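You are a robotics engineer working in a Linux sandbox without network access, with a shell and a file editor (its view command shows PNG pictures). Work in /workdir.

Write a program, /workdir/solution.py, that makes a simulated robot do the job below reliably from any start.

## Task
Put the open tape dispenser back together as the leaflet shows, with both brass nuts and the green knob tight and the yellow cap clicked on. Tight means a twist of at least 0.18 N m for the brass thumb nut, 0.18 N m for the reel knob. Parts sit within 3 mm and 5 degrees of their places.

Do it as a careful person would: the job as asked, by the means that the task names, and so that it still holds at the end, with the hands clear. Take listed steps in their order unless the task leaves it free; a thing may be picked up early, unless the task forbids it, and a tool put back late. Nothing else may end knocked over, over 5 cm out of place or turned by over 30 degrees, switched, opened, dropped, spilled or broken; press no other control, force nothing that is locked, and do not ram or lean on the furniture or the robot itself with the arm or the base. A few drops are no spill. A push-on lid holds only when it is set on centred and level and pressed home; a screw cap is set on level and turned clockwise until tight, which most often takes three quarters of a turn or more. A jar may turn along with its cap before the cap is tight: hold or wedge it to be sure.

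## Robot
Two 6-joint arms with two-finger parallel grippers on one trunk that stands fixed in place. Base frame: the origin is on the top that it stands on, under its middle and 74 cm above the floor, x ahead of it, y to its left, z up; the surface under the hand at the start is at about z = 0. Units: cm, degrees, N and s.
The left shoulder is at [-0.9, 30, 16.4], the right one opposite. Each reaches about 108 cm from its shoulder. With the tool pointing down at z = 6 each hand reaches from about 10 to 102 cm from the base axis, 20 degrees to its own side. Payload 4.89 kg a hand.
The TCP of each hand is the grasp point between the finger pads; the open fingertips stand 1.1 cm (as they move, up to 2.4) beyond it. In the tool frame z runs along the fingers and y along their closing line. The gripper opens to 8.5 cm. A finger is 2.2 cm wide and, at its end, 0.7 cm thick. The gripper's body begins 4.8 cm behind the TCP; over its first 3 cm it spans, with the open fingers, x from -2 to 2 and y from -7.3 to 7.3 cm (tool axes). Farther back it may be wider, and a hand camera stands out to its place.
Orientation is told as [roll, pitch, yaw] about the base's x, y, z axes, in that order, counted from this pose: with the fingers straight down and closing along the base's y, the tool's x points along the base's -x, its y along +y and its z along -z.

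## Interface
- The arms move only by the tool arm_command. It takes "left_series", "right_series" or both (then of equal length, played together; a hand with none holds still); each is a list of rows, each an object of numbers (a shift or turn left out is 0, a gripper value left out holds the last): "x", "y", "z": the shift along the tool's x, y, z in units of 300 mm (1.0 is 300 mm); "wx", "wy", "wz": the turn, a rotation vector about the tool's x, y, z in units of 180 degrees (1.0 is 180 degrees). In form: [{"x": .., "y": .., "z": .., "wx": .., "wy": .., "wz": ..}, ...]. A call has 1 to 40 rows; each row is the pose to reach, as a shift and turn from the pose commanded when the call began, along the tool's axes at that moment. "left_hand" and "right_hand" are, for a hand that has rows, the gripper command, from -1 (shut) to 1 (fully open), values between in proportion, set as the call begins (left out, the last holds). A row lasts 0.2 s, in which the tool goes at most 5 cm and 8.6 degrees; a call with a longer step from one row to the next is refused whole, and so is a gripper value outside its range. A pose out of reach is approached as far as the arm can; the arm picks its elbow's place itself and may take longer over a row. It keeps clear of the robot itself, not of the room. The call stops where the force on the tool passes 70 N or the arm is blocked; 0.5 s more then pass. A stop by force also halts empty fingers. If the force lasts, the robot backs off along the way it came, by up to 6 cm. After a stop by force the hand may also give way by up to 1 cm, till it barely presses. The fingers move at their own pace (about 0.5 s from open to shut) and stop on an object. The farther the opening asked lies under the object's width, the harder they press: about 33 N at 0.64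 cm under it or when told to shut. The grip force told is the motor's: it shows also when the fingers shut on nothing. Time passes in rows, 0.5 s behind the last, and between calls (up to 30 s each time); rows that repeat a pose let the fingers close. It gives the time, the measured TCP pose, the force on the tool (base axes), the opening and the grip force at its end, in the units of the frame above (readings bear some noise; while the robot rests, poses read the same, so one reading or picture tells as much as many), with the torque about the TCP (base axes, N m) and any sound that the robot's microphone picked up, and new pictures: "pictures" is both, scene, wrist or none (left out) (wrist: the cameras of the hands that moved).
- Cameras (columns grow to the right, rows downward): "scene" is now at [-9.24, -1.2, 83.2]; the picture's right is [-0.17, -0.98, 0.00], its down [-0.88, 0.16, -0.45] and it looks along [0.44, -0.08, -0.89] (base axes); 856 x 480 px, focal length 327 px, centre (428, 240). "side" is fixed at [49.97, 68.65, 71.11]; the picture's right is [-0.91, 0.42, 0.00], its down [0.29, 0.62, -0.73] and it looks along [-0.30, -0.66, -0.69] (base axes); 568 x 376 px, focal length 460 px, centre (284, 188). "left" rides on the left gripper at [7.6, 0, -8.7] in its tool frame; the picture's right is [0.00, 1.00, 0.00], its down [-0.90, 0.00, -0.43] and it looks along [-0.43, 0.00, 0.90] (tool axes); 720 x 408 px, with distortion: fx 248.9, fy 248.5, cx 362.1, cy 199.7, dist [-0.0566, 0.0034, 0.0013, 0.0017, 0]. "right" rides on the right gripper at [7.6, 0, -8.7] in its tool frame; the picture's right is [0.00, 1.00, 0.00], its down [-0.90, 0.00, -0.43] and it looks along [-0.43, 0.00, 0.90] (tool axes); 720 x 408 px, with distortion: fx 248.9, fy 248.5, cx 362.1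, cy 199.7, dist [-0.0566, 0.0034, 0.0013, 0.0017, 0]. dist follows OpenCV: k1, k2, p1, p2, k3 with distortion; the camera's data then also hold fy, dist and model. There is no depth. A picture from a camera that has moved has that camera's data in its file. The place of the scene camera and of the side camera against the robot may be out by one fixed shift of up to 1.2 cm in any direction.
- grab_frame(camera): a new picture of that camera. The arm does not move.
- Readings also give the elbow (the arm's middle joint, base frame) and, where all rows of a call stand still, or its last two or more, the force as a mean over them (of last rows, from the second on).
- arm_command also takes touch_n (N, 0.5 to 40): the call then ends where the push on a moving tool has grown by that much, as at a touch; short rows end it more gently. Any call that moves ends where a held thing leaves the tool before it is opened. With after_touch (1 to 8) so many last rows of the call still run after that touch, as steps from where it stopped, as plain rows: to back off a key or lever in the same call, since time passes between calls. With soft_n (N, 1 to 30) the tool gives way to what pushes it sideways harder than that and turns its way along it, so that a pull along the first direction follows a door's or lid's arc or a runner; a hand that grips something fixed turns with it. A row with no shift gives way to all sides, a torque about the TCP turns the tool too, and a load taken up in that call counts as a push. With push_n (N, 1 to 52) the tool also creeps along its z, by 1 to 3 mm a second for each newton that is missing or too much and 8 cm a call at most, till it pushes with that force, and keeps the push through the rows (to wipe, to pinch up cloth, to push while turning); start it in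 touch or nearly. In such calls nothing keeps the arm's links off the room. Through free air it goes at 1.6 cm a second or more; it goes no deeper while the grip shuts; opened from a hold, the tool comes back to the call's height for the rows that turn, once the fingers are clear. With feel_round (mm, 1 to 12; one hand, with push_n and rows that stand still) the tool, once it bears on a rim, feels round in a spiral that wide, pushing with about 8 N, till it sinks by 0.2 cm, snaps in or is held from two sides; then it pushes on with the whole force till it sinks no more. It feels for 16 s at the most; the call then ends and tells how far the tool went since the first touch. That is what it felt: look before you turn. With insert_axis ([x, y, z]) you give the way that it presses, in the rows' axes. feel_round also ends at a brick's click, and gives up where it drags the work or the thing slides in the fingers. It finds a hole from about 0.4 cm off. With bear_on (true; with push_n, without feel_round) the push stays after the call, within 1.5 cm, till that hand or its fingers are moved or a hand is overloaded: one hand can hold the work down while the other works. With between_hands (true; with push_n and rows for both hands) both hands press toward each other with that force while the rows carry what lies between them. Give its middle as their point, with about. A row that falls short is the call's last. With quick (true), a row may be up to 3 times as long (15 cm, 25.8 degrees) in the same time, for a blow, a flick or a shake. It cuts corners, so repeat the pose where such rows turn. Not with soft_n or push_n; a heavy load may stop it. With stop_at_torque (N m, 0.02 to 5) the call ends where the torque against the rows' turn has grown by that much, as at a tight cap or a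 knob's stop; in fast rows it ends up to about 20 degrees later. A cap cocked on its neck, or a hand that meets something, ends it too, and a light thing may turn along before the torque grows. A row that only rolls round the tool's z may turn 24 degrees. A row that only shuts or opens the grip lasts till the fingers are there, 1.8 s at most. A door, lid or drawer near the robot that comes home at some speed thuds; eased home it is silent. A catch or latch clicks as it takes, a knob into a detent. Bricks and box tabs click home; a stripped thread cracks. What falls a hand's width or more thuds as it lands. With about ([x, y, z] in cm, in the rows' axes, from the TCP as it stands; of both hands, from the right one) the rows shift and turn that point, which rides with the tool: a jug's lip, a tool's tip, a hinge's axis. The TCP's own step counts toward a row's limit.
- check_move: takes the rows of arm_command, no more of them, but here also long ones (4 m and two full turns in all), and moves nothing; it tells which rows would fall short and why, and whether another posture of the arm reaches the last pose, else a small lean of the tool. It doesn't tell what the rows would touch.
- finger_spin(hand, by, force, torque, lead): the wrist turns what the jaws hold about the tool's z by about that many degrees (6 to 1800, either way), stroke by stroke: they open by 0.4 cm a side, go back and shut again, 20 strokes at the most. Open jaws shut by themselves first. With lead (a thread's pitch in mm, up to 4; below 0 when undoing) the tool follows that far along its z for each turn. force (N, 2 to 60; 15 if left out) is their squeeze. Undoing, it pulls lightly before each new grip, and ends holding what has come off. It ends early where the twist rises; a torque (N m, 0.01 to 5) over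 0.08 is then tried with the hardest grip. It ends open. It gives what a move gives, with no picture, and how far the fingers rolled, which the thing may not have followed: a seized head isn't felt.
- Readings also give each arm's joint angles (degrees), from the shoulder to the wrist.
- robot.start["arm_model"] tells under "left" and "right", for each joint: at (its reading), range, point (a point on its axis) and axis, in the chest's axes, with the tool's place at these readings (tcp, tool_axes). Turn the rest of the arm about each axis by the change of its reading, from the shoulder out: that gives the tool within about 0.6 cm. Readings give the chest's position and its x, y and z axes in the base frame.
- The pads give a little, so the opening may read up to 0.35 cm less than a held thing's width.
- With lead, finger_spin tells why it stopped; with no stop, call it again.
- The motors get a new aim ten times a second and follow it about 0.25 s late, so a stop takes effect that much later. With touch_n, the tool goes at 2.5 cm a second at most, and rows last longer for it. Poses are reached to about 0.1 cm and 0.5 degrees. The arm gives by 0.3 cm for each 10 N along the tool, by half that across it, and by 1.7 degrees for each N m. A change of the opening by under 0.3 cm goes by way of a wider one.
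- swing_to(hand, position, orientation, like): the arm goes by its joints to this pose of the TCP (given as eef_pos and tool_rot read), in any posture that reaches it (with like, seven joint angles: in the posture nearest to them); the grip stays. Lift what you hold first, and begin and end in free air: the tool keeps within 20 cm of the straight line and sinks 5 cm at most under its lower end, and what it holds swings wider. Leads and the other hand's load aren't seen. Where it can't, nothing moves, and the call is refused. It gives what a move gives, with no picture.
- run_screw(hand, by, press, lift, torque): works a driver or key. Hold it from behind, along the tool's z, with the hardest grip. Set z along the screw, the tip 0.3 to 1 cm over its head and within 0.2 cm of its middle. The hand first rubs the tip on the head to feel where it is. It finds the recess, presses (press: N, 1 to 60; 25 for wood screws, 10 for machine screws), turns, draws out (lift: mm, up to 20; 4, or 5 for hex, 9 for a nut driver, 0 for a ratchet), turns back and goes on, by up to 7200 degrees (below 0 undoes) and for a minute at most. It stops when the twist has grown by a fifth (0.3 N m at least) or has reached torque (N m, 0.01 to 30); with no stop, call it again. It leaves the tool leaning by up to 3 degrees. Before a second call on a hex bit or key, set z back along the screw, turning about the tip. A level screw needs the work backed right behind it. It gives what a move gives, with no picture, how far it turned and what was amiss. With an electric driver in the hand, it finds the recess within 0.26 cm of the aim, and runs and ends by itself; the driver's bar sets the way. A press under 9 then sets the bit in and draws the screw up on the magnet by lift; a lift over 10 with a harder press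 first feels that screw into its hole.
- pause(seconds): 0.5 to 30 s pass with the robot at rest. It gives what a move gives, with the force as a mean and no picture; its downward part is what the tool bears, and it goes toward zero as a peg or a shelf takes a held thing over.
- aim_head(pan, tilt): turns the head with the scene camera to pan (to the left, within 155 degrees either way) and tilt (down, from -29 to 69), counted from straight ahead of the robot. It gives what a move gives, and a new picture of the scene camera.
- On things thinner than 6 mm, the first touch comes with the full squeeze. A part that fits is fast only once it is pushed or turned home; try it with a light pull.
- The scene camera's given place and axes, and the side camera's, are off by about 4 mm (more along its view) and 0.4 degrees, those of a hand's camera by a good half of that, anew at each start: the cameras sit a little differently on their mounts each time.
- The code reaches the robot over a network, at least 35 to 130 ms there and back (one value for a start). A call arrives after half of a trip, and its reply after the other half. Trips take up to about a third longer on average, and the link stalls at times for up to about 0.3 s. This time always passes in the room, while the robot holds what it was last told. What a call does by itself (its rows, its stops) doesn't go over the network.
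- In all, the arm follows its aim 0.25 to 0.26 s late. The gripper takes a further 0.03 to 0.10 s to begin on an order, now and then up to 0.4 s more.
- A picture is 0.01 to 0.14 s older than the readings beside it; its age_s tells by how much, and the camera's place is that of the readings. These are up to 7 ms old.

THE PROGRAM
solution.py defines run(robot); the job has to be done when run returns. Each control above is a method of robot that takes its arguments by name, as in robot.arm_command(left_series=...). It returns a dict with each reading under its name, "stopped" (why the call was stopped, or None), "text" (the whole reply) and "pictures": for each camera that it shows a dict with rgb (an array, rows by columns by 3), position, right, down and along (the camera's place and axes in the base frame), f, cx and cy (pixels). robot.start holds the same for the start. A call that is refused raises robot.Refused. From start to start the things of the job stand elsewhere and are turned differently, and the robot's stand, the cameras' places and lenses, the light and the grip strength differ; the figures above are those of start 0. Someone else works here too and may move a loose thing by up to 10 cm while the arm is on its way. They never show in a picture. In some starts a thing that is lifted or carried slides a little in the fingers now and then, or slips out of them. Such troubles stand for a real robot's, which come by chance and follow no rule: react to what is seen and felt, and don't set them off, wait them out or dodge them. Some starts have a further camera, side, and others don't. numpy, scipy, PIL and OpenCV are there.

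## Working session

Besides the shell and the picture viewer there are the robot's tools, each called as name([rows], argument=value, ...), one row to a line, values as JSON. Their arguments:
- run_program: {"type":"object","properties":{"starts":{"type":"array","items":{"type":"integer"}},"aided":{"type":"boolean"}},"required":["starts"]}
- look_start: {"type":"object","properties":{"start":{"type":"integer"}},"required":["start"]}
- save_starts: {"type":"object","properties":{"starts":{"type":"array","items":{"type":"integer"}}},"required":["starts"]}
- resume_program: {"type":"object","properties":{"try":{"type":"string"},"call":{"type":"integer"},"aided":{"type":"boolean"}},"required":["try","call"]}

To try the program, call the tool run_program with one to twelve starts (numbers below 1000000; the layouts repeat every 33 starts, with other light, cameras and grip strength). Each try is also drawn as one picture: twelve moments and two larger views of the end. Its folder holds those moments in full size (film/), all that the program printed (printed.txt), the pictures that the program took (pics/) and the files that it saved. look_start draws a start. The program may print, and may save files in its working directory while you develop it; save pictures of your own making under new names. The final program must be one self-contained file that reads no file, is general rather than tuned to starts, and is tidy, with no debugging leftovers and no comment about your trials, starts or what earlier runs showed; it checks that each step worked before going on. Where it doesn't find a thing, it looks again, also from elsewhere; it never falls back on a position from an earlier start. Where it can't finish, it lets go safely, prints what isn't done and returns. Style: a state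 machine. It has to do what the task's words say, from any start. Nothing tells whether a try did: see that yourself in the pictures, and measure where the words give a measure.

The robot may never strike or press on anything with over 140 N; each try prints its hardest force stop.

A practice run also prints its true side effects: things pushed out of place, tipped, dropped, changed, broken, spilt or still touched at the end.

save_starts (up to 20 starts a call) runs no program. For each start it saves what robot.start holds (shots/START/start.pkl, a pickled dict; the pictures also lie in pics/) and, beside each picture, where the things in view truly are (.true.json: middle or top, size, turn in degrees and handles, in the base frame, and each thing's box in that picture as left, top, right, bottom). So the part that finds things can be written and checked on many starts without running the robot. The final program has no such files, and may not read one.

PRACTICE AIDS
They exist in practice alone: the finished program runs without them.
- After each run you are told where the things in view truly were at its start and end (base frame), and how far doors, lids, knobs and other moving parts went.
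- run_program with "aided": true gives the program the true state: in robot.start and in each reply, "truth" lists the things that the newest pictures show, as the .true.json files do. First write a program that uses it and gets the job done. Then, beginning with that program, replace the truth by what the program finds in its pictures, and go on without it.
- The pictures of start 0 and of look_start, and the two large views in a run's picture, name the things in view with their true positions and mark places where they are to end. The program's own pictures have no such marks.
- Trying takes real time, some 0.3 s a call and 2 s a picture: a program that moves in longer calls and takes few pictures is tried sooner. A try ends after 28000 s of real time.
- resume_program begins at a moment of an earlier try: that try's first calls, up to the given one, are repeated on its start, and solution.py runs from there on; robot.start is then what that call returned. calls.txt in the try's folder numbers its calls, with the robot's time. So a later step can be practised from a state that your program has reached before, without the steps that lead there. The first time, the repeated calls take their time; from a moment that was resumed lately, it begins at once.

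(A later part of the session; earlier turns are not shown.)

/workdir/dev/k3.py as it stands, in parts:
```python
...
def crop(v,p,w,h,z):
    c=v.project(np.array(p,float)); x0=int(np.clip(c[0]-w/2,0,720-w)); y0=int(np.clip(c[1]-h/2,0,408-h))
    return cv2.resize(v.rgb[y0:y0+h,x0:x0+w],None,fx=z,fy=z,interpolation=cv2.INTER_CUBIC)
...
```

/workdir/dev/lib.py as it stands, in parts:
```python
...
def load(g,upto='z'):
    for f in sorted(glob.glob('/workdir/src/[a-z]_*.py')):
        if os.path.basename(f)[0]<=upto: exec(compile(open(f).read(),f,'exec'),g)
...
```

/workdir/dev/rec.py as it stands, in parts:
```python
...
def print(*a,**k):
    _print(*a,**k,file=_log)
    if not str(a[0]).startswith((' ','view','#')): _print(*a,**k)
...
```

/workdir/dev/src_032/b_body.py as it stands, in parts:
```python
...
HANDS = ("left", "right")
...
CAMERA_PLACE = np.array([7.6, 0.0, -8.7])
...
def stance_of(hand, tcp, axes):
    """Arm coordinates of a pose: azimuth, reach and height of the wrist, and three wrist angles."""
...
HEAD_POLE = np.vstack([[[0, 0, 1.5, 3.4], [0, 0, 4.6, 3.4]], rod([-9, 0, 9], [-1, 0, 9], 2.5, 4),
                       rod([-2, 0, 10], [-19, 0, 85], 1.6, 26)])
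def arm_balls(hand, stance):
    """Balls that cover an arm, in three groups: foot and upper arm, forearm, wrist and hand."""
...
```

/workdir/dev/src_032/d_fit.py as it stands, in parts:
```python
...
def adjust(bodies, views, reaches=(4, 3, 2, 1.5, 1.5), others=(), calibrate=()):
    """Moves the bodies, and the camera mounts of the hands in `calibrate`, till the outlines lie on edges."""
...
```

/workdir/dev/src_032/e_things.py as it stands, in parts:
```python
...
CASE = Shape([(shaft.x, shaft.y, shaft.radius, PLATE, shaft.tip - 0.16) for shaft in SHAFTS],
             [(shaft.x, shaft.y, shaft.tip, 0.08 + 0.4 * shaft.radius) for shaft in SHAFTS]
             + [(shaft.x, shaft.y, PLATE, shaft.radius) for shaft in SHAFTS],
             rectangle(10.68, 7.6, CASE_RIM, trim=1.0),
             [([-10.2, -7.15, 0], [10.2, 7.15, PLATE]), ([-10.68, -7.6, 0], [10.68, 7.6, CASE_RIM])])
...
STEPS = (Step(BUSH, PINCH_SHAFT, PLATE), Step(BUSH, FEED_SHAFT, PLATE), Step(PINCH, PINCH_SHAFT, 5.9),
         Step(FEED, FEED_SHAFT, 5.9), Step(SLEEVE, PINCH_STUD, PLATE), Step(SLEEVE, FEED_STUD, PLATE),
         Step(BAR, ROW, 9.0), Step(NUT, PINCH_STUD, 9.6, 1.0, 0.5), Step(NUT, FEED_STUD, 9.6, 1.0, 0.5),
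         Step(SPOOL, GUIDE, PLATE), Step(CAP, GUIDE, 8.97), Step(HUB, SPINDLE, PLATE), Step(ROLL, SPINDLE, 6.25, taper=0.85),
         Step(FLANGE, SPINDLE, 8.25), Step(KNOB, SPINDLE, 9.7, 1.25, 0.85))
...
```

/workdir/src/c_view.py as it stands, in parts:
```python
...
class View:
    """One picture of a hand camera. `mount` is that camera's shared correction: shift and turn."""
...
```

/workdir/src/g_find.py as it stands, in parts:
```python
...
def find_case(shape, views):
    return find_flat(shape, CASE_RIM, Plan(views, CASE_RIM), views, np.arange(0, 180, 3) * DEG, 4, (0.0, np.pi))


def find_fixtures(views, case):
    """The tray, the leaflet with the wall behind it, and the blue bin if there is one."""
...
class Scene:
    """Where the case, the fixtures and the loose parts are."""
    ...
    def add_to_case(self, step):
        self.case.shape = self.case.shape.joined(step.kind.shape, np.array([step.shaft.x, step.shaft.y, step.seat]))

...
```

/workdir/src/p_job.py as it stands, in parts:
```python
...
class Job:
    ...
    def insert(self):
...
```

run_program(starts=[99,101,102,104,105,106,108,109,110,115,117,123])

```text
start 99: the program ran to its end; ended at 1010 s after 362 calls; force stops 0; side effects: none; picture: runs/032_start99/film.png
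truly, at the start (base frame, cm): open dispenser case middle [34.0, -14.5, 5.6], turned -93.0 degrees; brass bush middle [30.1, 10.6, 1.3], turned -6.0 degrees; pillar sleeve middle [45.8, 30.3, 2.0], turned 55.0 degrees; brass bush middle [15.2, 23.9, 0.5], turned -153.0 degrees; pillar sleeve middle [14.9, 0.2, 2.0], turned 135.0 degrees; ribbed feed roller middle [45.3, 1.8, 1.2], turned 90.0 degrees; rubber pinch roller middle [20.5, -5.9, 1.5], turned -11.0 degrees; bridge bar middle [40.7, 12.0, 2.3], turned 0.0 degrees; guide spool middle [47.5, -6.1, 2.0], turned -128.0 degrees; reel hub middle [15.6, -26.5, 2.3], turned -110.0 degrees; small tape roll middle [50.3, -46.7, 1.0], turned 9.0 degrees; reel flange middle [33.0, -49.1, 0.8], turned -124.0 degrees; brass thumb nut middle [10.5, -9.6, 0.8], turned -176.0 degrees; brass thumb nut middle [12.2, -14.4, 0.8], turned -52.0 degrees; shaft cap middle [40.0, -37.2, 0.7], turned 19.0 degrees; reel knob middle [22.0, -42.9, 0.8], turned -119.0 degrees
truly, at the end (base frame, cm): open dispenser case middle [33.9, -14.6, 5.6], turned -92.0 degrees; pillar sleeve middle [39.8, -7.0, 7.0], turned 44.0 degrees; ribbed feed roller middle [32.9, -6.7, 7.4], turned 180.0 degrees; rubber pinch roller middle [35.4, -6.8, 7.4], turned -41.0 degrees; bridge bar middle [34.1, -6.8, 9.3], turned -92.0 degrees; guide spool middle [28.9, -11.8, 7.0], turned -96.0 degrees; reel hub middle [35.1, -19.6, 7.3], turned -80.0 degrees; small tape roll middle [35.0, -19.6, 7.3], turned 54.0 degrees; reel flange middle [35.2, -19.6, 9.1], turned -47.0 degrees; brass thumb nut middle [28.6, -6.6, 10.3], turned 113.0 degrees; brass thumb nut middle [39.7, -7.0, 10.3], turned -137.0 degrees; reel knob middle [22.1, -43.0, 0.8],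 turned -119.0 degrees
No way in align: no free way
No way in set_down: no free way
No way in set_down: no free way
No way in set_down: no free way
No way in set_down: no free way
No way in set_down: no free way
No way in set_down: no free way
No way in set_down: no free way
No way in set_down: no free way
No way in set_down: no free way
No way in set_down: no free way
No way in set_down: no free spot
No way in set_down: no free way
No way in set_down: no free way
No way in set_down: no free way
No way in set_down: no free way
No way in set_down: no free way
Giving up: set_down was tried too often.
Not done: reel knob on the spindle

start 101: the program ran to its end; ended at 1140 s after 388 calls; force stops 0; side effects: none; picture: runs/032_start101/film.png
truly, at the start (base frame, cm): open dispenser case middle [30.0, -7.1, 5.6], turned -89.0 degrees; brass bush middle [15.9, 14.3, 0.5], turned 45.0 degrees; pillar sleeve middle [8.6, 18.6, 2.0], turned -30.0 degrees; brass bush middle [12.2, -11.3, 0.5], turned -110.0 degrees; pillar sleeve middle [17.9, -2.5, 2.0], turned -91.0 degrees; ribbed feed roller middle [33.6, 11.4, 2.3], turned 89.0 degrees; rubber pinch roller middle [19.0, -7.0, 1.5], turned 84.0 degrees; bridge bar middle [35.7, 22.0, 2.3], turned 0.0 degrees; guide spool middle [18.1, 5.6, 2.0], turned 126.0 degrees; reel hub middle [54.1, -32.2, 2.3], turned -118.0 degrees; small tape roll middle [4.9, -20.4, 1.0], turned -103.0 degrees; reel flange middle [34.2, -41.9, 0.8], turned 14.0 degrees; brass thumb nut middle [45.1, 31.2, 0.8], turned 21.0 degrees; brass thumb nut middle [28.6, 18.7, 1.6], turned -147.0 degrees; shaft cap middle [42.9, -15.3, 0.7], turned 59.0 degrees; reel knob middle [42.5, 5.3, 0.8], turned -119.0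 degrees
truly, at the end (base frame, cm): open dispenser case middle [29.6, -7.3, 5.6], turned -88.0 degrees; pillar sleeve middle [23.7, 0.3, 7.0], turned -62.0 degrees; pillar sleeve middle [34.8, 0.7, 7.0], turned -140.0 degrees; ribbed feed roller middle [28.0, 0.5, 7.4], turned 118.0 degrees; rubber pinch roller middle [30.5, 0.6, 7.4], turned 84.0 degrees; bridge bar middle [29.2, 0.6, 9.3], turned 92.0 degrees; guide spool middle [24.5, -4.9, 7.0], turned 50.0 degrees; reel hub middle [31.2, -12.2, 7.3], turned -74.0 degrees; small tape roll middle [31.2, -12.2, 7.3], turned -75.0 degrees; reel flange middle [31.3, -12.2, 9.0], turned 73.0 degrees; brass thumb nut middle [34.9, 0.8, 10.3], turned -19.0 degrees; brass thumb nut middle [23.7, 0.3, 10.3], turned 123.0 degrees; shaft cap middle [24.5, -4.9, 9.7], turned 88.0 degrees; reel knob middle [31.2, -12.2, 10.6], turned 160.0 degrees; roller bin middle [55.8, 51.0, 6.3], turned -88.0 degrees; dispenser leaflet middle [57.5, 2.6, 13.3], turned -88.0 degrees
The dispenser is put together.

start 102: the program ran to its end; ended at 1045 s after 355 calls; force stops 0; side effects: none; picture: runs/032_start102/film.png
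truly, at the start (base frame, cm): open dispenser case middle [33.6, 4.1, 5.6], turned -91.0 degrees; brass bush middle [44.6, 50.0, 0.5], turned 14.0 degrees; pillar sleeve middle [19.0, 21.9, 2.0], turned -67.0 degrees; brass bush middle [34.6, 27.5, 1.3], turned 179.0 degrees; pillar sleeve middle [29.3, 34.4, 2.8], turned -114.0 degrees; ribbed feed roller middle [30.3, 43.6, 2.3], turned 39.0 degrees; rubber pinch roller middle [36.0, 47.5, 1.2], turned 10.0 degrees; bridge bar middle [40.7, 32.0, 2.3], turned 0.0 degrees; guide spool middle [46.3, 8.9, 2.0], turned -108.0 degrees; reel hub middle [43.5, -17.0, 2.3], turned -84.0 degrees; small tape roll middle [41.0, -30.5, 1.0], turned -19.0 degrees; reel flange middle [13.3, -5.3, 0.8], turned -84.0 degrees; brass thumb nut middle [27.1, -13.4, 0.8], turned 140.0 degrees; brass thumb nut middle [24.7, 21.1, 1.6], turned -48.0 degrees; shaft cap middle [21.7, 8.9, 0.7], turned 50.0 degrees; reel knob middle [49.6, 19.5, 0.8], turned -64.0 degrees
truly, at the end (base frame, cm): open dispenser case middle [33.4, 3.9, 5.6], turned -91.0 degrees; pillar sleeve middle [39.2, 11.6, 7.0], turned -97.0 degrees; pillar sleeve middle [28.0, 11.8, 7.0], turned -127.0 degrees; ribbed feed roller middle [32.4, 11.7, 7.4], turned -19.0 degrees; rubber pinch roller middle [34.9, 11.7, 7.4], turned -148.0 degrees; bridge bar middle [33.6, 11.7, 9.3], turned -91.0 degrees; guide spool middle [28.5, 6.6, 7.0], turned 147.0 degrees; reel hub middle [34.7, -1.1, 7.3], turned -55.0 degrees; small tape roll middle [34.7, -1.2, 7.3], turned 25.0 degrees; reel flange middle [34.8, -1.2, 9.0], turned -99.0 degrees; brass thumb nut middle [28.0, 11.8, 10.3], turned 114.0 degrees; brass thumb nut middle [39.2, 11.6, 10.3], turned -59.0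 degrees; shaft cap middle [28.5, 6.6, 9.7], turned 21.0 degrees; reel knob middle [34.7, -1.1, 10.6], turned -82.0 degrees; dispenser leaflet middle [64.7, 3.7, 13.3], turned -88.0 degrees
The dispenser is put together.

start 104: the program ran to its end; ended at 1020 s after 439 calls; force stops 0; side effects: none; picture: runs/032_start104/film.png
truly, at the start (base frame, cm): open dispenser case middle [20.5, 0.0, 5.6], turned -178.0 degrees; pillar sleeve middle [34.3, 7.7, 2.0], turned 13.0 degrees; brass bush middle [51.2, 21.9, 0.5], turned -56.0 degrees; pillar sleeve middle [48.4, 30.4, 2.0], turned 44.0 degrees; ribbed feed roller middle [17.7, 45.1, 1.5], turned -9.0 degrees; rubber pinch roller middle [25.9, 41.3, 2.3], turned -75.0 degrees; bridge bar middle [40.7, 32.0, 2.3], turned 0.0 degrees; guide spool middle [33.7, 11.9, 2.0], turned 170.0 degrees; reel hub middle [46.2, -5.4, 2.3], turned -87.0 degrees; small tape roll middle [45.2, -23.3, 1.0], turned -93.0 degrees; reel flange middle [16.4, -25.5, 0.8], turned -169.0 degrees; brass thumb nut middle [11.0, 23.3, 0.8], turned -19.0 degrees; brass thumb nut middle [45.1, 16.5, 0.8], turned -17.0 degrees; shaft cap middle [46.4, 10.8, 0.7], turned 71.0 degrees; reel knob middle [34.9, -12.3, 0.8], turned -95.0 degrees; dispenser leaflet middle [64.2, 5.0, 13.3], turned -90.0 degrees
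truly, at the end (base frame, cm): open dispenser case middle [20.5, 0.0, 5.6], turned -178.0 degrees; pillar sleeve middle [34.3, 7.7, 2.0], turned 13.0 degrees; pillar sleeve middle [48.4, 30.4, 2.0], turned 44.0 degrees; ribbed feed roller middle [17.7, 45.1, 1.5], turned -9.0 degrees; rubber pinch roller middle [28.4, -0.9, 7.4], turned -59.0 degrees; bridge bar middle [40.7, 32.0, 2.3], turned 0.0 degrees; guide spool middle [33.7, 11.9, 2.0], turned 170.0 degrees; reel hub middle [46.2, -5.4, 2.3], turned -87.0 degrees; small tape roll middle [45.2, -23.3, 1.0], turned -93.0 degrees; reel flange middle [16.4, -25.5, 0.8], turned -169.0 degrees; brass thumb nut middle [11.0, 23.3, 0.8], turned -19.0 degrees; brass thumb nut middle [45.1, 16.5, 0.8], turned -17.0 degrees; shaft cap middle [46.4, 10.8, 0.7], turned 71.0 degrees; reel knob middle [34.9, -12.3, 0.8], turned -95.0 degrees
No way in approach: out of reach
Giving up: survey was tried too often.
Not done: feed roller on the feed shaft; sleeve on the pinch-side stud; sleeve on the feed-side stud; bridge bar on the row of shafts; thumb nut on the pinch-side stud; thumb nut on the feed-side stud; guide spool on the guide shaft; cap on the guide shaft; reel hub on the spindle; tape roll on the spindle; reel flange on the spindle; reel knob on the spindle

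start 105: the program ran to its end; ended at 1336 s after 455 calls; force stops 0; side effects: none; picture: runs/032_start105/film.png
truly, at the start (base frame, cm): open dispenser case middle [30.8, -3.1, 5.6], turned 77.0 degrees; brass bush middle [32.6, 29.9, 1.3], turned 8.0 degrees; pillar sleeve middle [14.1, 5.6, 2.0], turned -79.0 degrees; pillar sleeve middle [35.0, 13.9, 2.8], turned -152.0 degrees; ribbed feed roller middle [32.3, 21.4, 2.3], turned 63.0 degrees; rubber pinch roller middle [38.3, 36.8, 1.5], turned -86.0 degrees; bridge bar middle [40.7, 22.0, 2.3], turned 0.0 degrees; guide spool middle [37.3, -19.3, 2.0], turned 40.0 degrees; reel hub middle [42.2, -52.0, 2.3], turned -69.0 degrees; small tape roll middle [44.1, -29.4, 1.0], turned -1.0 degrees; reel flange middle [9.1, -29.6, 0.8], turned 90.0 degrees; brass thumb nut middle [25.9, 18.3, 1.6], turned 124.0 degrees; brass thumb nut middle [19.9, -19.0, 0.8], turned -134.0 degrees; shaft cap middle [32.3, -17.8, 0.7], turned 171.0 degrees; reel knob middle [47.6, -3.2, 0.8], turned -68.0 degrees; dispenser leaflet middle [64.4, -5.8, 13.3], turned -91.0 degrees
truly, at the end (base frame, cm): open dispenser case middle [30.6, -3.2, 5.6], turned 76.0 degrees; pillar sleeve middle [34.1, -12.2, 7.0], turned -129.0 degrees; pillar sleeve middle [23.2, -9.3, 7.0], turned -174.0 degrees; ribbed feed roller middle [29.8, -11.0, 7.4], turned 60.0 degrees; rubber pinch roller middle [27.5, -10.4, 7.4], turned -133.0 degrees; bridge bar middle [28.6, -10.7, 9.3], turned 75.0 degrees; guide spool middle [34.8, -6.9, 7.0], turned 114.0 degrees; reel hub middle [30.5, 2.0, 7.3], turned 5.0 degrees; small tape roll middle [30.5, 2.0, 7.3], turned 61.0 degrees; reel flange middle [30.6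, 2.0, 9.0], turned 150.0 degrees; brass thumb nut middle [23.2, -9.3, 10.3], turned 102.0 degrees; brass thumb nut middle [34.1, -12.1, 10.3], turned -111.0 degrees; shaft cap middle [34.8, -6.9, 9.7], turned 95.0 degrees; reel knob middle [30.5, 2.0, 10.6], turned -103.0 degrees; roller bin middle [60.8, 51.0, 6.3], turned -88.0 degrees; tape roll middle [63.8, 93.0, 3.0], turned -40.0 degrees
The bush left the fingers.
No way in set_down: out of reach
The dispenser is put together.

start 106: the program ran to its end; ended at 1184 s after 389 calls; force stops 0; side effects: none; picture: runs/032_start106/film.png
truly, at the start (base frame, cm): open dispenser case middle [20.2, -12.9, 5.6], turned -179.0 degrees; brass bush middle [34.9, 13.8, 1.3], turned -79.0 degrees; pillar sleeve middle [48.8, 11.3, 2.0], turned -11.0 degrees; brass bush middle [50.1, 5.2, 0.5], turned 111.0 degrees; pillar sleeve middle [13.8, 12.7, 2.0], turned -159.0 degrees; ribbed feed roller middle [29.8, 20.7, 2.3], turned 90.0 degrees; rubber pinch roller middle [5.7, 7.6, 1.5], turned 108.0 degrees; bridge bar middle [40.7, 17.0, 2.3], turned 0.0 degrees; guide spool middle [39.2, -14.5, 2.0], turned -83.0 degrees; reel hub middle [35.7, -28.7, 2.3], turned -95.0 degrees; small tape roll middle [41.6, -44.6, 1.0], turned 49.0 degrees; reel flange middle [22.5, -36.2, 0.8], turned -87.0 degrees; brass thumb nut middle [18.6, 33.0, 0.8], turned -91.0 degrees; brass thumb nut middle [12.7, 5.1, 0.8], turned -158.0 degrees; shaft cap middle [19.6, -51.2, 0.7], turned -130.0 degrees; reel knob middle [24.6, -45.1, 0.8], turned 69.0 degrees
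truly, at the end (base frame, cm): open dispenser case middle [19.8, -13.3, 5.6], turned -179.0 degrees; brass bush middle [27.7, -14.3, 5.5], turned -141.0 degrees; pillar sleeve middle [27.8, -18.7, 7.0], turned -19.0 degrees; brass bush middle [27.6, -11.8, 5.5], turned 65.0 degrees; pillar sleeve middle [27.5, -7.5, 7.0], turned -158.0 degrees; ribbed feed roller middle [27.6, -11.9, 7.4], turned 16.0 degrees; rubber pinch roller middle [27.7, -14.3, 7.4], turned 54.0 degrees; bridge bar middle [27.7, -13.2, 9.3], turned 1.0 degrees; guide spool middle [22.3, -8.2, 7.0], turned -128.0 degrees; reel hub middle [14.9, -14.8, 7.3], turned -49.0 degrees; small tape roll middle [14.8, -14.8, 7.3], turned 140.0 degrees; reel flange middle [14.9, -14.8, 9.0], turned -87.0 degrees; brass thumb nut middle [27.8, -18.7, 10.3], turned 139.0 degrees; brass thumb nut middle [27.5, -7.5, 10.3], turned 134.0 degrees; shaft cap middle [22.3, -8.2, 9.7], turned -53.0 degrees; reel knob middle [14.9, -14.8, 10.6], turned 77.0 degrees
The dispenser is put together.

start 108: the program ran to its end; ended at 1242 s after 490 calls; force stops 0; side effects: none; picture: runs/032_start108/film.png
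truly, at the start (base frame, cm): open dispenser case middle [25.8, -2.3, 5.6], turned 93.0 degrees; brass bush middle [29.0, 30.6, 1.3], turned -82.0 degrees; pillar sleeve middle [21.9, 33.8, 2.0], turned 159.0 degrees; brass bush middle [44.5, 37.8, 0.8], turned -27.0 degrees; pillar sleeve middle [30.8, 26.7, 2.8], turned 119.0 degrees; ribbed feed roller middle [35.3, 22.2, 2.3], turned 56.0 degrees; rubber pinch roller middle [16.8, 27.6, 1.5], turned 59.0 degrees; bridge bar middle [40.7, 32.0, 2.3], turned 0.0 degrees; guide spool middle [23.4, -36.8, 2.0], turned -47.0 degrees; reel hub middle [44.5, -5.4, 2.3], turned -122.0 degrees; small tape roll middle [39.4, -27.8, 1.0], turned 94.0 degrees; reel flange middle [24.6, -25.1, 0.8], turned -127.0 degrees; brass thumb nut middle [48.3, 16.4, 0.8], turned 144.0 degrees; brass thumb nut middle [29.6, 41.4, 1.6], turned -36.0 degrees; shaft cap middle [57.2, -29.1, 0.7], turned -136.0 degrees; reel knob middle [37.7, 7.3, 0.8], turned 88.0 degrees
truly, at the end (base frame, cm): open dispenser case middle [25.7, -2.3, 5.6], turned 92.0 degrees; brass bush middle [24.8, -10.2, 5.5], turned -171.0 degrees; pillar sleeve middle [31.7, -9.9, 7.0], turned 127.0 degrees; brass bush middle [27.3, -10.0, 5.5], turned -55.0 degrees; pillar sleeve middle [20.5, -10.4, 7.0], turned 71.0 degrees; ribbed feed roller middle [27.3, -10.1, 7.4], turned 70.0 degrees; rubber pinch roller middle [24.8, -10.2, 7.4], turned 13.0 degrees; bridge bar middle [26.1, -10.1, 9.3], turned -88.0 degrees; guide spool middle [30.8, -4.7, 7.0], turned -63.0 degrees; reel hub middle [24.1, 2.6, 7.3], turned -109.0 degrees; small tape roll middle [23.9, 2.8, 7.8], turned 152.0 degrees; reel flange middle [32.1, -26.1, 0.8], turned -139.0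 degrees; brass thumb nut middle [20.4, -10.4, 10.3], turned 94.0 degrees; brass thumb nut middle [31.6, -9.9, 10.3], turned -129.0 degrees; shaft cap middle [30.8, -4.7, 9.8], turned -106.0 degrees; reel knob middle [37.7, 7.3, 0.8], turned 88.0 degrees
Giving up: align was tried too often.
Not done: reel flange on the spindle; reel knob on the spindle

start 109: the program ran to its end; ended at 994 s after 334 calls; force stops 0; side effects: none; picture: runs/032_start109/film.png
truly, at the start (base frame, cm): open dispenser case middle [34.8, 5.0, 5.6], turned -90.0 degrees; brass bush middle [33.7, 47.3, 0.5], turned -68.0 degrees; pillar sleeve middle [34.5, 31.3, 2.8], turned -116.0 degrees; brass bush middle [49.1, 42.0, 0.5], turned -84.0 degrees; pillar sleeve middle [8.1, 28.3, 2.0], turned 172.0 degrees; ribbed feed roller middle [46.3, -4.7, 1.5], turned -149.0 degrees; rubber pinch roller middle [15.4, -2.1, 1.5], turned 168.0 degrees; bridge bar middle [40.7, 32.0, 2.3], turned 0.0 degrees; guide spool middle [23.9, 15.9, 2.0], turned 116.0 degrees; reel hub middle [37.3, -15.9, 2.3], turned 145.0 degrees; small tape roll middle [46.1, -35.3, 1.0], turned -175.0 degrees; reel flange middle [15.2, -27.9, 0.8], turned -115.0 degrees; brass thumb nut middle [36.2, 39.0, 1.6], turned 107.0 degrees; brass thumb nut middle [46.0, 8.7, 0.8], turned 108.0 degrees; shaft cap middle [19.9, -17.9, 0.7], turned -92.0 degrees; reel knob middle [50.1, -17.0, 0.8], turned -45.0 degrees
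truly, at the end (base frame, cm): open dispenser case middle [34.6, 4.9, 5.6], turned -90.0 degrees; brass bush middle [33.3, 12.7, 5.5], turned -143.0 degrees; pillar sleeve middle [28.9, 12.7, 7.0], turned -144.0 degrees; brass bush middle [35.8, 12.7, 5.5], turned -111.0 degrees; pillar sleeve middle [40.2, 12.7, 7.0], turned 172.0 degrees; ribbed feed roller middle [33.3, 12.7, 7.4], turned -149.0 degrees; rubber pinch roller middle [35.7, 12.7, 7.4], turned -147.0 degrees; bridge bar middle [34.5, 12.7, 9.3], turned -90.0 degrees; guide spool middle [29.6, 7.5, 7.0], turned 69.0 degrees; reel hub middle [36.0, -0.1, 7.3], turned 177.0 degrees; small tape roll middle [36.0, -0.2, 7.3], turned -114.0 degrees; reel flange middle [36.1, -0.2, 9.0], turned -87.0 degrees; brass thumb nut middle [28.9, 12.7, 10.3], turned 107.0 degrees; brass thumb nut middle [40.1, 12.7, 10.3], turned 81.0 degrees; shaft cap middle [29.6, 7.5, 9.7], turned -77.0 degrees; reel knob middle [36.0, -0.1, 10.6], turned -63.0 degrees
The dispenser is put together.

start 110: the program ran to its end; ended at 1139 s after 371 calls; force stops 0; side effects: none; picture: runs/032_start110/film.png
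truly, at the start (base frame, cm): open dispenser case middle [34.0, 5.0, 5.6], turned 34.0 degrees; brass bush middle [46.9, 20.8, 0.5], turned -3.0 degrees; pillar sleeve middle [42.5, 49.5, 2.0], turned 178.0 degrees; brass bush middle [46.6, 26.5, 0.5], turned 27.0 degrees; pillar sleeve middle [32.9, 26.1, 2.8], turned -24.0 degrees; ribbed feed roller middle [52.5, 26.1, 1.5], turned -175.0 degrees; rubber pinch roller middle [17.3, 17.0, 1.5], turned 150.0 degrees; bridge bar middle [40.5, 32.0, 2.3], turned 1.0 degrees; guide spool middle [24.5, -11.1, 2.0], turned -134.0 degrees; reel hub middle [33.9, -16.1, 2.3], turned 13.0 degrees; small tape roll middle [33.8, -31.0, 1.0], turned 91.0 degrees; reel flange middle [10.1, -23.2, 0.8], turned -73.0 degrees; brass thumb nut middle [10.3, 22.9, 0.8], turned 125.0 degrees; brass thumb nut middle [23.4, 49.0, 0.8], turned -157.0 degrees; shaft cap middle [42.2, -38.3, 0.7], turned -152.0 degrees; reel knob middle [46.4, -26.6, 0.8], turned -97.0 degrees
truly, at the end (base frame, cm): open dispenser case middle [33.9, 4.7, 5.6], turned 34.0 degrees; pillar sleeve middle [30.5, -4.3, 7.0], turned 149.0 degrees; pillar sleeve middle [24.3, 5.0, 7.0], turned -66.0 degrees; ribbed feed roller middle [28.1, -0.7, 7.4], turned 125.0 degrees; rubber pinch roller middle [26.7, 1.4, 7.4], turned -165.0 degrees; bridge bar middle [27.4, 0.4, 9.3], turned -146.0 degrees; guide spool middle [34.5, -0.9, 7.0], turned -133.0 degrees; reel hub middle [37.2, 8.6, 7.3], turned 43.0 degrees; small tape roll middle [37.1, 8.6, 7.3], turned 152.0 degrees; reel flange middle [37.2, 8.6, 9.0], turned -28.0 degrees; brass thumb nut middle [30.5, -4.3, 10.3], turned 37.0 degrees; brass thumb nut middle [24.3, 5.0, 10.3], turned -158.0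 degrees; shaft cap middle [34.5, -0.9, 9.7], turned -108.0 degrees; reel knob middle [37.2, 8.7, 10.6], turned -96.0 degrees; roller bin middle [60.8, 61.0, 6.3], turned -88.0 degrees; dispenser leaflet middle [64.5, -1.6, 13.3], turned -92.0 degrees
The dispenser is put together.

start 115: the program ran to its end; ended at 1526 s after 577 calls; force stops 0; side effects: none; picture: runs/032_start115/film.png
truly, at the start (base frame, cm): open dispenser case middle [34.8, 5.0, 5.6], turned -90.0 degrees; brass bush middle [36.7, 33.2, 1.3], turned -95.0 degrees; pillar sleeve middle [45.2, 10.1, 2.0], turned 175.0 degrees; brass bush middle [47.0, 6.3, 0.5], turned -95.0 degrees; pillar sleeve middle [46.1, 0.4, 2.0], turned 160.0 degrees; ribbed feed roller middle [37.2, 48.8, 1.5], turned -23.0 degrees; rubber pinch roller middle [17.1, 26.5, 1.5], turned -16.0 degrees; bridge bar middle [40.7, 32.0, 2.3], turned 0.0 degrees; guide spool middle [18.3, 20.6, 2.0], turned -172.0 degrees; reel hub middle [36.3, -15.9, 2.3], turned -91.0 degrees; small tape roll middle [39.4, -35.5, 1.0], turned -62.0 degrees; reel flange middle [14.4, -16.5, 0.8], turned 93.0 degrees; brass thumb nut middle [20.6, -1.4, 0.8], turned 86.0 degrees; brass thumb nut middle [20.9, 4.5, 0.8], turned 152.0 degrees; shaft cap middle [26.2, -11.0, 0.7], turned 153.0 degrees; reel knob middle [52.7, -20.3, 0.8], turned 39.0 degrees
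truly, at the end (base frame, cm): open dispenser case middle [34.5, 5.1, 5.6], turned -89.0 degrees; brass bush middle [35.7, 12.9, 5.5], turned -158.0 degrees; pillar sleeve middle [28.9, 12.8, 7.0], turned 164.0 degrees; brass bush middle [33.2, 12.8, 5.5], turned -67.0 degrees; pillar sleeve middle [40.0, 12.9, 7.0], turned 164.0 degrees; ribbed feed roller middle [33.3, 12.8, 7.4], turned -53.0 degrees; rubber pinch roller middle [35.7, 12.8, 7.4], turned -76.0 degrees; bridge bar middle [34.4, 12.9, 9.3], turned -89.0 degrees; guide spool middle [29.5, 7.6, 7.0], turned -156.0 degrees; reel hub middle [39.0, -10.3, 2.6], turned -138.0 degrees; small tape roll middle [39.4, -35.5, 1.0], turned -62.0 degrees; reel flange middle [14.4, -16.5, 0.8], turned 93.0 degrees; brass thumb nut middle [40.1, 12.9, 10.3], turned 106.0 degrees; brass thumb nut middle [28.9, 12.8, 10.3], turned 168.0 degrees; shaft cap middle [29.5, 7.6, 9.7], turned 166.0 degrees; reel knob middle [52.7, -20.3, 0.8], turned 39.0 degrees
The reel hub left the fingers.
Giving up: survey was tried too often.
Not done: reel hub on the spindle; tape roll on the spindle; reel flange on the spindle; reel knob on the spindle

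start 117: the program ran to its end; ended at 1290 s after 437 calls; force stops 0; side effects: none; picture: runs/032_start117/film.png
truly, at the start (base frame, cm): open dispenser case middle [32.8, -1.5, 5.6], turned 82.0 degrees; pillar sleeve middle [45.1, 27.6, 2.0], turned 18.0 degrees; brass bush middle [48.4, 23.8, 0.5], turned 35.0 degrees; pillar sleeve middle [28.8, 41.5, 0.7], turned -176.0 degrees; ribbed feed roller middle [18.2, 44.4, 1.5], turned -166.0 degrees; rubber pinch roller middle [35.8, 22.2, 2.3], turned 48.0 degrees; bridge bar middle [40.7, 27.0, 2.3], turned 0.0 degrees; guide spool middle [46.9, 8.6, 2.0], turned 4.0 degrees; reel hub middle [36.2, -19.5, 2.3], turned -89.0 degrees; small tape roll middle [40.2, -32.6, 1.0], turned 106.0 degrees; reel flange middle [25.8, -32.4, 0.8], turned 27.0 degrees; brass thumb nut middle [28.5, 25.2, 1.6], turned 169.0 degrees; brass thumb nut middle [13.5, 25.2, 0.8], turned 43.0 degrees; shaft cap middle [13.1, -9.4, 0.7], turned 178.0 degrees; reel knob middle [16.9, -1.3, 0.8], turned 162.0 degrees; dispenser leaflet middle [62.9, 0.3, 13.3], turned -85.0 degrees
truly, at the end (base frame, cm): open dispenser case middle [32.6, -1.5, 5.6], turned 83.0 degrees; brass bush middle [32.8, -9.4, 5.5], turned -73.0 degrees; pillar sleeve middle [26.1, -8.5, 7.0], turned -28.0 degrees; brass bush middle [30.4, -9.1, 5.5], turned 60.0 degrees; pillar sleeve middle [37.2, -10.0, 7.0], turned -72.0 degrees; ribbed feed roller middle [32.8, -9.4, 7.4], turned -82.0 degrees; rubber pinch roller middle [30.4, -9.1, 7.4], turned 34.0 degrees; bridge bar middle [31.6, -9.3, 9.3], turned 82.0 degrees; guide spool middle [37.2, -4.8, 7.0], turned 35.0 degrees; reel hub middle [31.8, 3.6, 7.3], turned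 -58.0 degrees; small tape roll middle [31.6, 3.6, 7.3], turned 167.0 degrees; reel flange middle [31.7, 3.6, 9.0], turned 58.0 degrees; brass thumb nut middle [37.2, -10.0, 10.3], turned 131.0 degrees; brass thumb nut middle [26.0, -8.6, 10.3], turned -46.0 degrees; shaft cap middle [37.2, -4.7, 9.7], turned 163.0 degrees; reel knob middle [31.8, 3.6, 10.6], turned -171.0 degrees
The sleeve left the fingers.
The dispenser is put together.

start 123: the program ran to its end; ended at 1147 s after 395 calls; force stops 0; side effects: none; picture: runs/032_start123/film.png
truly, at the start (base frame, cm): open dispenser case middle [40.2, -4.1, 5.6], turned 151.0 degrees; brass bush middle [23.9, 1.4, 0.5], turned 103.0 degrees; pillar sleeve middle [23.1, 35.4, 2.0], turned 98.0 degrees; brass bush middle [31.6, 34.2, 1.3], turned 103.0 degrees; pillar sleeve middle [32.8, 41.6, 2.0], turned 39.0 degrees; ribbed feed roller middle [49.1, 26.1, 1.5], turned -108.0 degrees; rubber pinch roller middle [11.6, 6.6, 1.5], turned -16.0 degrees; bridge bar middle [40.7, 22.0, 2.3], turned 0.0 degrees; guide spool middle [20.4, -8.7, 2.0], turned 122.0 degrees; reel hub middle [29.8, -22.7, 2.3], turned 87.0 degrees; small tape roll middle [50.7, -35.5, 1.0], turned -110.0 degrees; reel flange middle [18.0, -32.9, 0.8], turned 92.0 degrees; brass thumb nut middle [16.3, 30.4, 0.8], turned 118.0 degrees; brass thumb nut middle [21.8, -13.9, 0.8], turned -17.0 degrees; shaft cap middle [28.7, -44.9, 0.7], turned 136.0 degrees; reel knob middle [45.3, -51.5, 0.8], turned -48.0 degrees
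truly, at the end (base frame, cm): open dispenser case middle [39.8, -4.4, 5.6], turned 151.0 degrees; pillar sleeve middle [49.3, -3.4, 7.0], turned 68.0 degrees; brass bush middle [46.0, -9.3, 5.5], turned 103.0 degrees; pillar sleeve middle [43.9, -13.1, 7.0], turned -65.0 degrees; ribbed feed roller middle [47.2, -7.2, 7.4], turned 133.0 degrees; rubber pinch roller middle [46.0, -9.3, 7.4], turned -31.0 degrees; bridge bar middle [46.6, -8.3, 9.3], turned -29.0 degrees; guide spool middle [44.6, -1.3, 7.0], turned 48.0 degrees; reel hub middle [34.8, -3.2, 7.3], turned 118.0 degrees; small tape roll middle [34.7, -3.3, 7.3], turned -79.0 degrees; reel flange middle [34.9, -3.3, 9.0], turned 153.0 degrees; brass thumb nut middle [43.9, -13.1, 10.3], turned 3.0 degrees; brass thumb nut middle [49.4, -3.4, 10.3], turned -115.0 degrees; shaft cap middle [44.5, -1.4, 9.7], turned -162.0 degrees; reel knob middle [34.8, -3.2, 10.6], turned -20.0 degrees; roller bin middle [60.8, 51.0, 6.3], turned -88.0 degrees
The dispenser is put together.
```

```bash
cd /workdir; ls runs/032_start108 runs/032_start108/pics | head -14; tail -32 runs/032_start99/calls.txt | cut -c1-200; f=$(ls runs/032_start108/pics/*.json | sed -n 20p); echo $f; cat $f | tr -d ' \n' | cut -c1-700
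```

```text
runs/032_start108:
calls.txt
film
film.png
pics
printed.txt
solution.py

runs/032_start108/pics:
000_left.json
000_left.png
000_right.json
000_right.png
000_scene.json
331 928.0 s arm_command
332 930.1 s arm_command
333 930.1 s grab_frame
334 931.2 s arm_command
335 932.6 s arm_command
336 933.6 s arm_command
337 934.5 s arm_command
338 936.1 s arm_command
339 936.1 s grab_frame
340 939.4 s arm_command
341 939.5 s grab_frame
342 941.1 s arm_command
343 942.1 s arm_command
344 943.0 s arm_command
345 944.7 s arm_command
346 948.7 s arm_command
347 950.3 s arm_command
348 951.6 s arm_command
349 951.7 s grab_frame
350 958.1 s arm_command
351 966.0 s arm_command
352 966.1 s grab_frame
353 967.1 s arm_command
354 968.7 s arm_command
355 969.6 s arm_command
356 970.6 s arm_command
357 972.1 s arm_command
358 972.2 s grab_frame
359 1003.1 s arm_command
360 1004.7 s arm_command
361 1006.2 s arm_command
362 1009.6 s arm_command
runs/032_start108/pics/044_left.json
{"position":[25.14,-2.4,25.97],"right":[0.2607,-0.9654,0.0022],"down":[-0.9498,-0.2561,0.1797],"along":[-0.1729,-0.049,-0.9837],"f":248.9,"cx":362.1,"cy":199.7,"fy":248.5,"dist":[-0.0566,0.0034,0.0013,0.0017,0],"model":"radial","age_s":0.083}
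```

View /workdir/runs/032_start99/film.png

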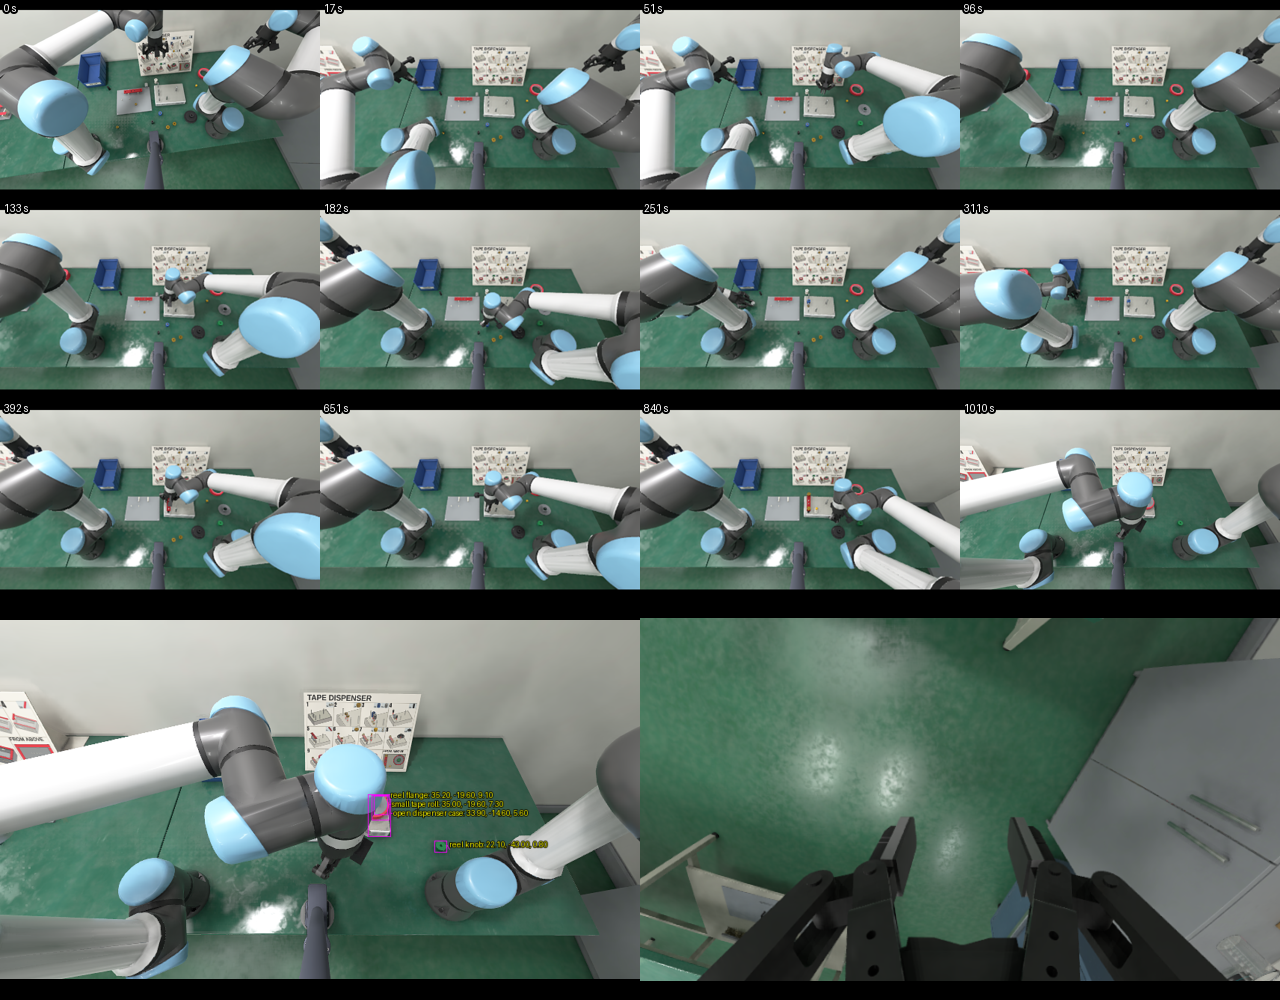

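```bash
cd /workdir && cat > dev/u.py <<'E'
# views of unaided runs without the recorder
import sys,json,glob; sys.path.insert(0,'/workdir/dev')
from r8 import *
import lib
TOCAM=np.array([[0,1,0],[-0.903,0,-0.43],[-0.43,0,0.903]])
def files(run): return [f for f in sorted(glob.glob('/workdir/runs/%s/pics/*.json'%run)) if '/000_' not in f and f.endswith(('left.json','right.json'))]
def uview(f,M,w=0.6):
    p=json.load(open(f)); p['rgb']=cv2.imread(f[:-4]+'png')[...,::-1].copy(); h=f.split('_')[-1][:-5]
    ax=Rotation.from_matrix(np.stack([p['right'],p['down'],p['along']],1)@TOCAM).as_matrix(); tcp=p['position']-ax@CAMERA_PLACE
    v=View(h,p,M[h],w,np.vstack([HEAD_POLE+[0,0,0,1.5],*arm_balls(h,stance_of(h,tcp,ax))[:2]])); v.tcp,v.ax,v.n=tcp,ax,f.split('/')[-1][:3]; return v
def uscene(run,done=0):
    F=files(run); M={h:np.zeros(6) for h in HANDS}; V=[uview(f,M) for f in F[:18]]; S=Scene(); S.case=find_case(CASE,V[:10]); S.fixtures=find_fixtures(V[:10],S.case)
    for h in HANDS: adjust([S.case],[v for v in V[10:] if v.hand==h],(12,8,5,3,2,1.5,1.5),calibrate=[h])
    for st in STEPS[:done]: S.add_to_case(st)
    return S,F,M
def listing(F,a,b):
    for i in range(a,min(b,len(F))):
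        p=json.load(open(F[i])); ax=np.stack([p['right'],p['down'],p['along']],1)@TOCAM; print(i,F[i].split('/')[-1][:5],(p['position']-ax@CAMERA_PLACE).round(0).astype(int).tolist(),end='; ')
    print()
E
cat > dev/u1.py <<'E'
import sys; sys.path.insert(0,'/workdir/dev')
from u import *
listing(files('032_start104'),26,62); listing(files('032_start108'),68,92); listing(files('032_start115'),62,100)
E
python dev/u1.py; python - <<'E'
from PIL import Image
ims=[Image.open('/workdir/runs/032_start%d/film.png'%s).crop((0,615,1280,985)) for s in (104,115)]
W=Image.new('RGB',(1280,740)); [W.paste(im,(0,370*i)) for i,im in enumerate(ims)]; W.save('/workdir/pics/a.png')
E
```

```text
26 097_r [23, 3, 14]; 27 100_r [29, 1, 16]; 28 102_r [34, 0, 14]; 29 104_r [28, 0, 15]; 30 108_r [26, 41, 8]; 31 115_r [26, 41, 4]; 32 117_r [29, -1, 16]; 33 124_r [28, -1, 16]; 34 128_l [19, 45, 7]; 35 130_l [22, 40, 10]; 36 133_l [23, 44, 11]; 37 135_l [23, 49, 9]; 38 137_l [20, 44, 12]; 39 140_l [19, 45, 8]; 40 144_l [28, 14, 28]; 41 146_l [34, 17, 32]; 42 148_l [47, 25, 33]; 43 150_l [38, 58, 27]; 44 152_l [38, 38, 27]; 45 155_r [28, -14, 28]; 46 157_r [34, -17, 32]; 47 159_r [47, -25, 33]; 48 161_r [38, -58, 27]; 49 163_r [38, -38, 27]; 50 166_l [19, 45, 8]; 51 168_l [22, 40, 9]; 52 170_l [23, 44, 11]; 53 172_l [23, 50, 9]; 54 175_l [20, 44, 11]; 55 177_l [19, 45, 8]; 56 179_l [29, 12, 28]; 57 181_l [35, 15, 32]; 58 183_l [48, 23, 33]; 59 186_l [36, 59, 27]; 60 188_l [36, 39, 27]; 61 190_r [29, -12, 28]; 
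68 291_r [44, -5, 9]; 69 295_r [44, -5, 5]; 70 298_r [24, 3, 18]; 71 304_r [24, 3, 16]; 72 306_r [39, -23, 8]; 73 310_r [39, -23, 4]; 74 312_r [20, 5, 17]; 75 317_r [20, 5, 16]; 76 319_r [18, 4, 16]; 77 321_r [24, 2, 18]; 78 323_r [29, 1, 16]; 79 326_r [24, 1, 17]; 80 329_l [24, -25, 8]; 81 335_l [25, -25, 3]; 82 337_l [23, 3, 16]; 83 344_l [24, 3, 16]; 84 356_r [28, -19, 16]; 85 358_r [33, -25, 11]; 86 360_r [36, -33, 16]; 87 362_r [30, -27, 11]; 88 364_r [32, -26, 8]; 89 369_r [32, -26, 3]; 90 371_r [24, 3, 16]; 91 378_r [24, 3, 16]; 
62 220_l [21, -1, 3]; 63 222_l [40, 13, 16]; 64 240_l [40, 13, 16]; 65 242_l [21, 5, 8]; 66 246_l [21, 5, 3]; 67 248_l [29, 13, 16]; 68 266_l [29, 13, 16]; 69 269_r [18, 21, 9]; 70 276_r [18, 21, 3]; 71 278_r [29, 8, 16]; 72 284_r [30, 8, 16]; 73 286_r [26, -11, 8]; 74 292_r [26, -11, 3]; 75 294_r [30, 8, 16]; 76 301_r [30, 8, 16]; 77 303_r [37, -16, 9]; 78 310_r [37, -16, 5]; 79 314_r [36, 0, 18]; 80 316_r [31, 2, 16]; 81 318_r [36, 0, 18]; 82 320_r [42, -1, 16]; 83 322_r [36, -1, 18]; 84 324_l [28, 14, 28]; 85 327_l [34, 17, 32]; 86 329_l [47, 25, 33]; 87 331_l [38, 58, 27]; 88 334_l [38, 38, 27]; 89 336_r [28, -14, 28]; 90 338_r [34, -17, 32]; 91 340_r [47, -25, 33]; 92 342_r [38, -58, 27]; 93 344_r [38, -38, 27]; 94 347_r [31, 2, 16]; 95 349_r [36, 0, 18]; 96 352_r [42, -1, 16]; 97 354_r [36, -1, 18]; 98 357_l [29, 12, 28]; 99 359_l [35, 15, 32]; 
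```

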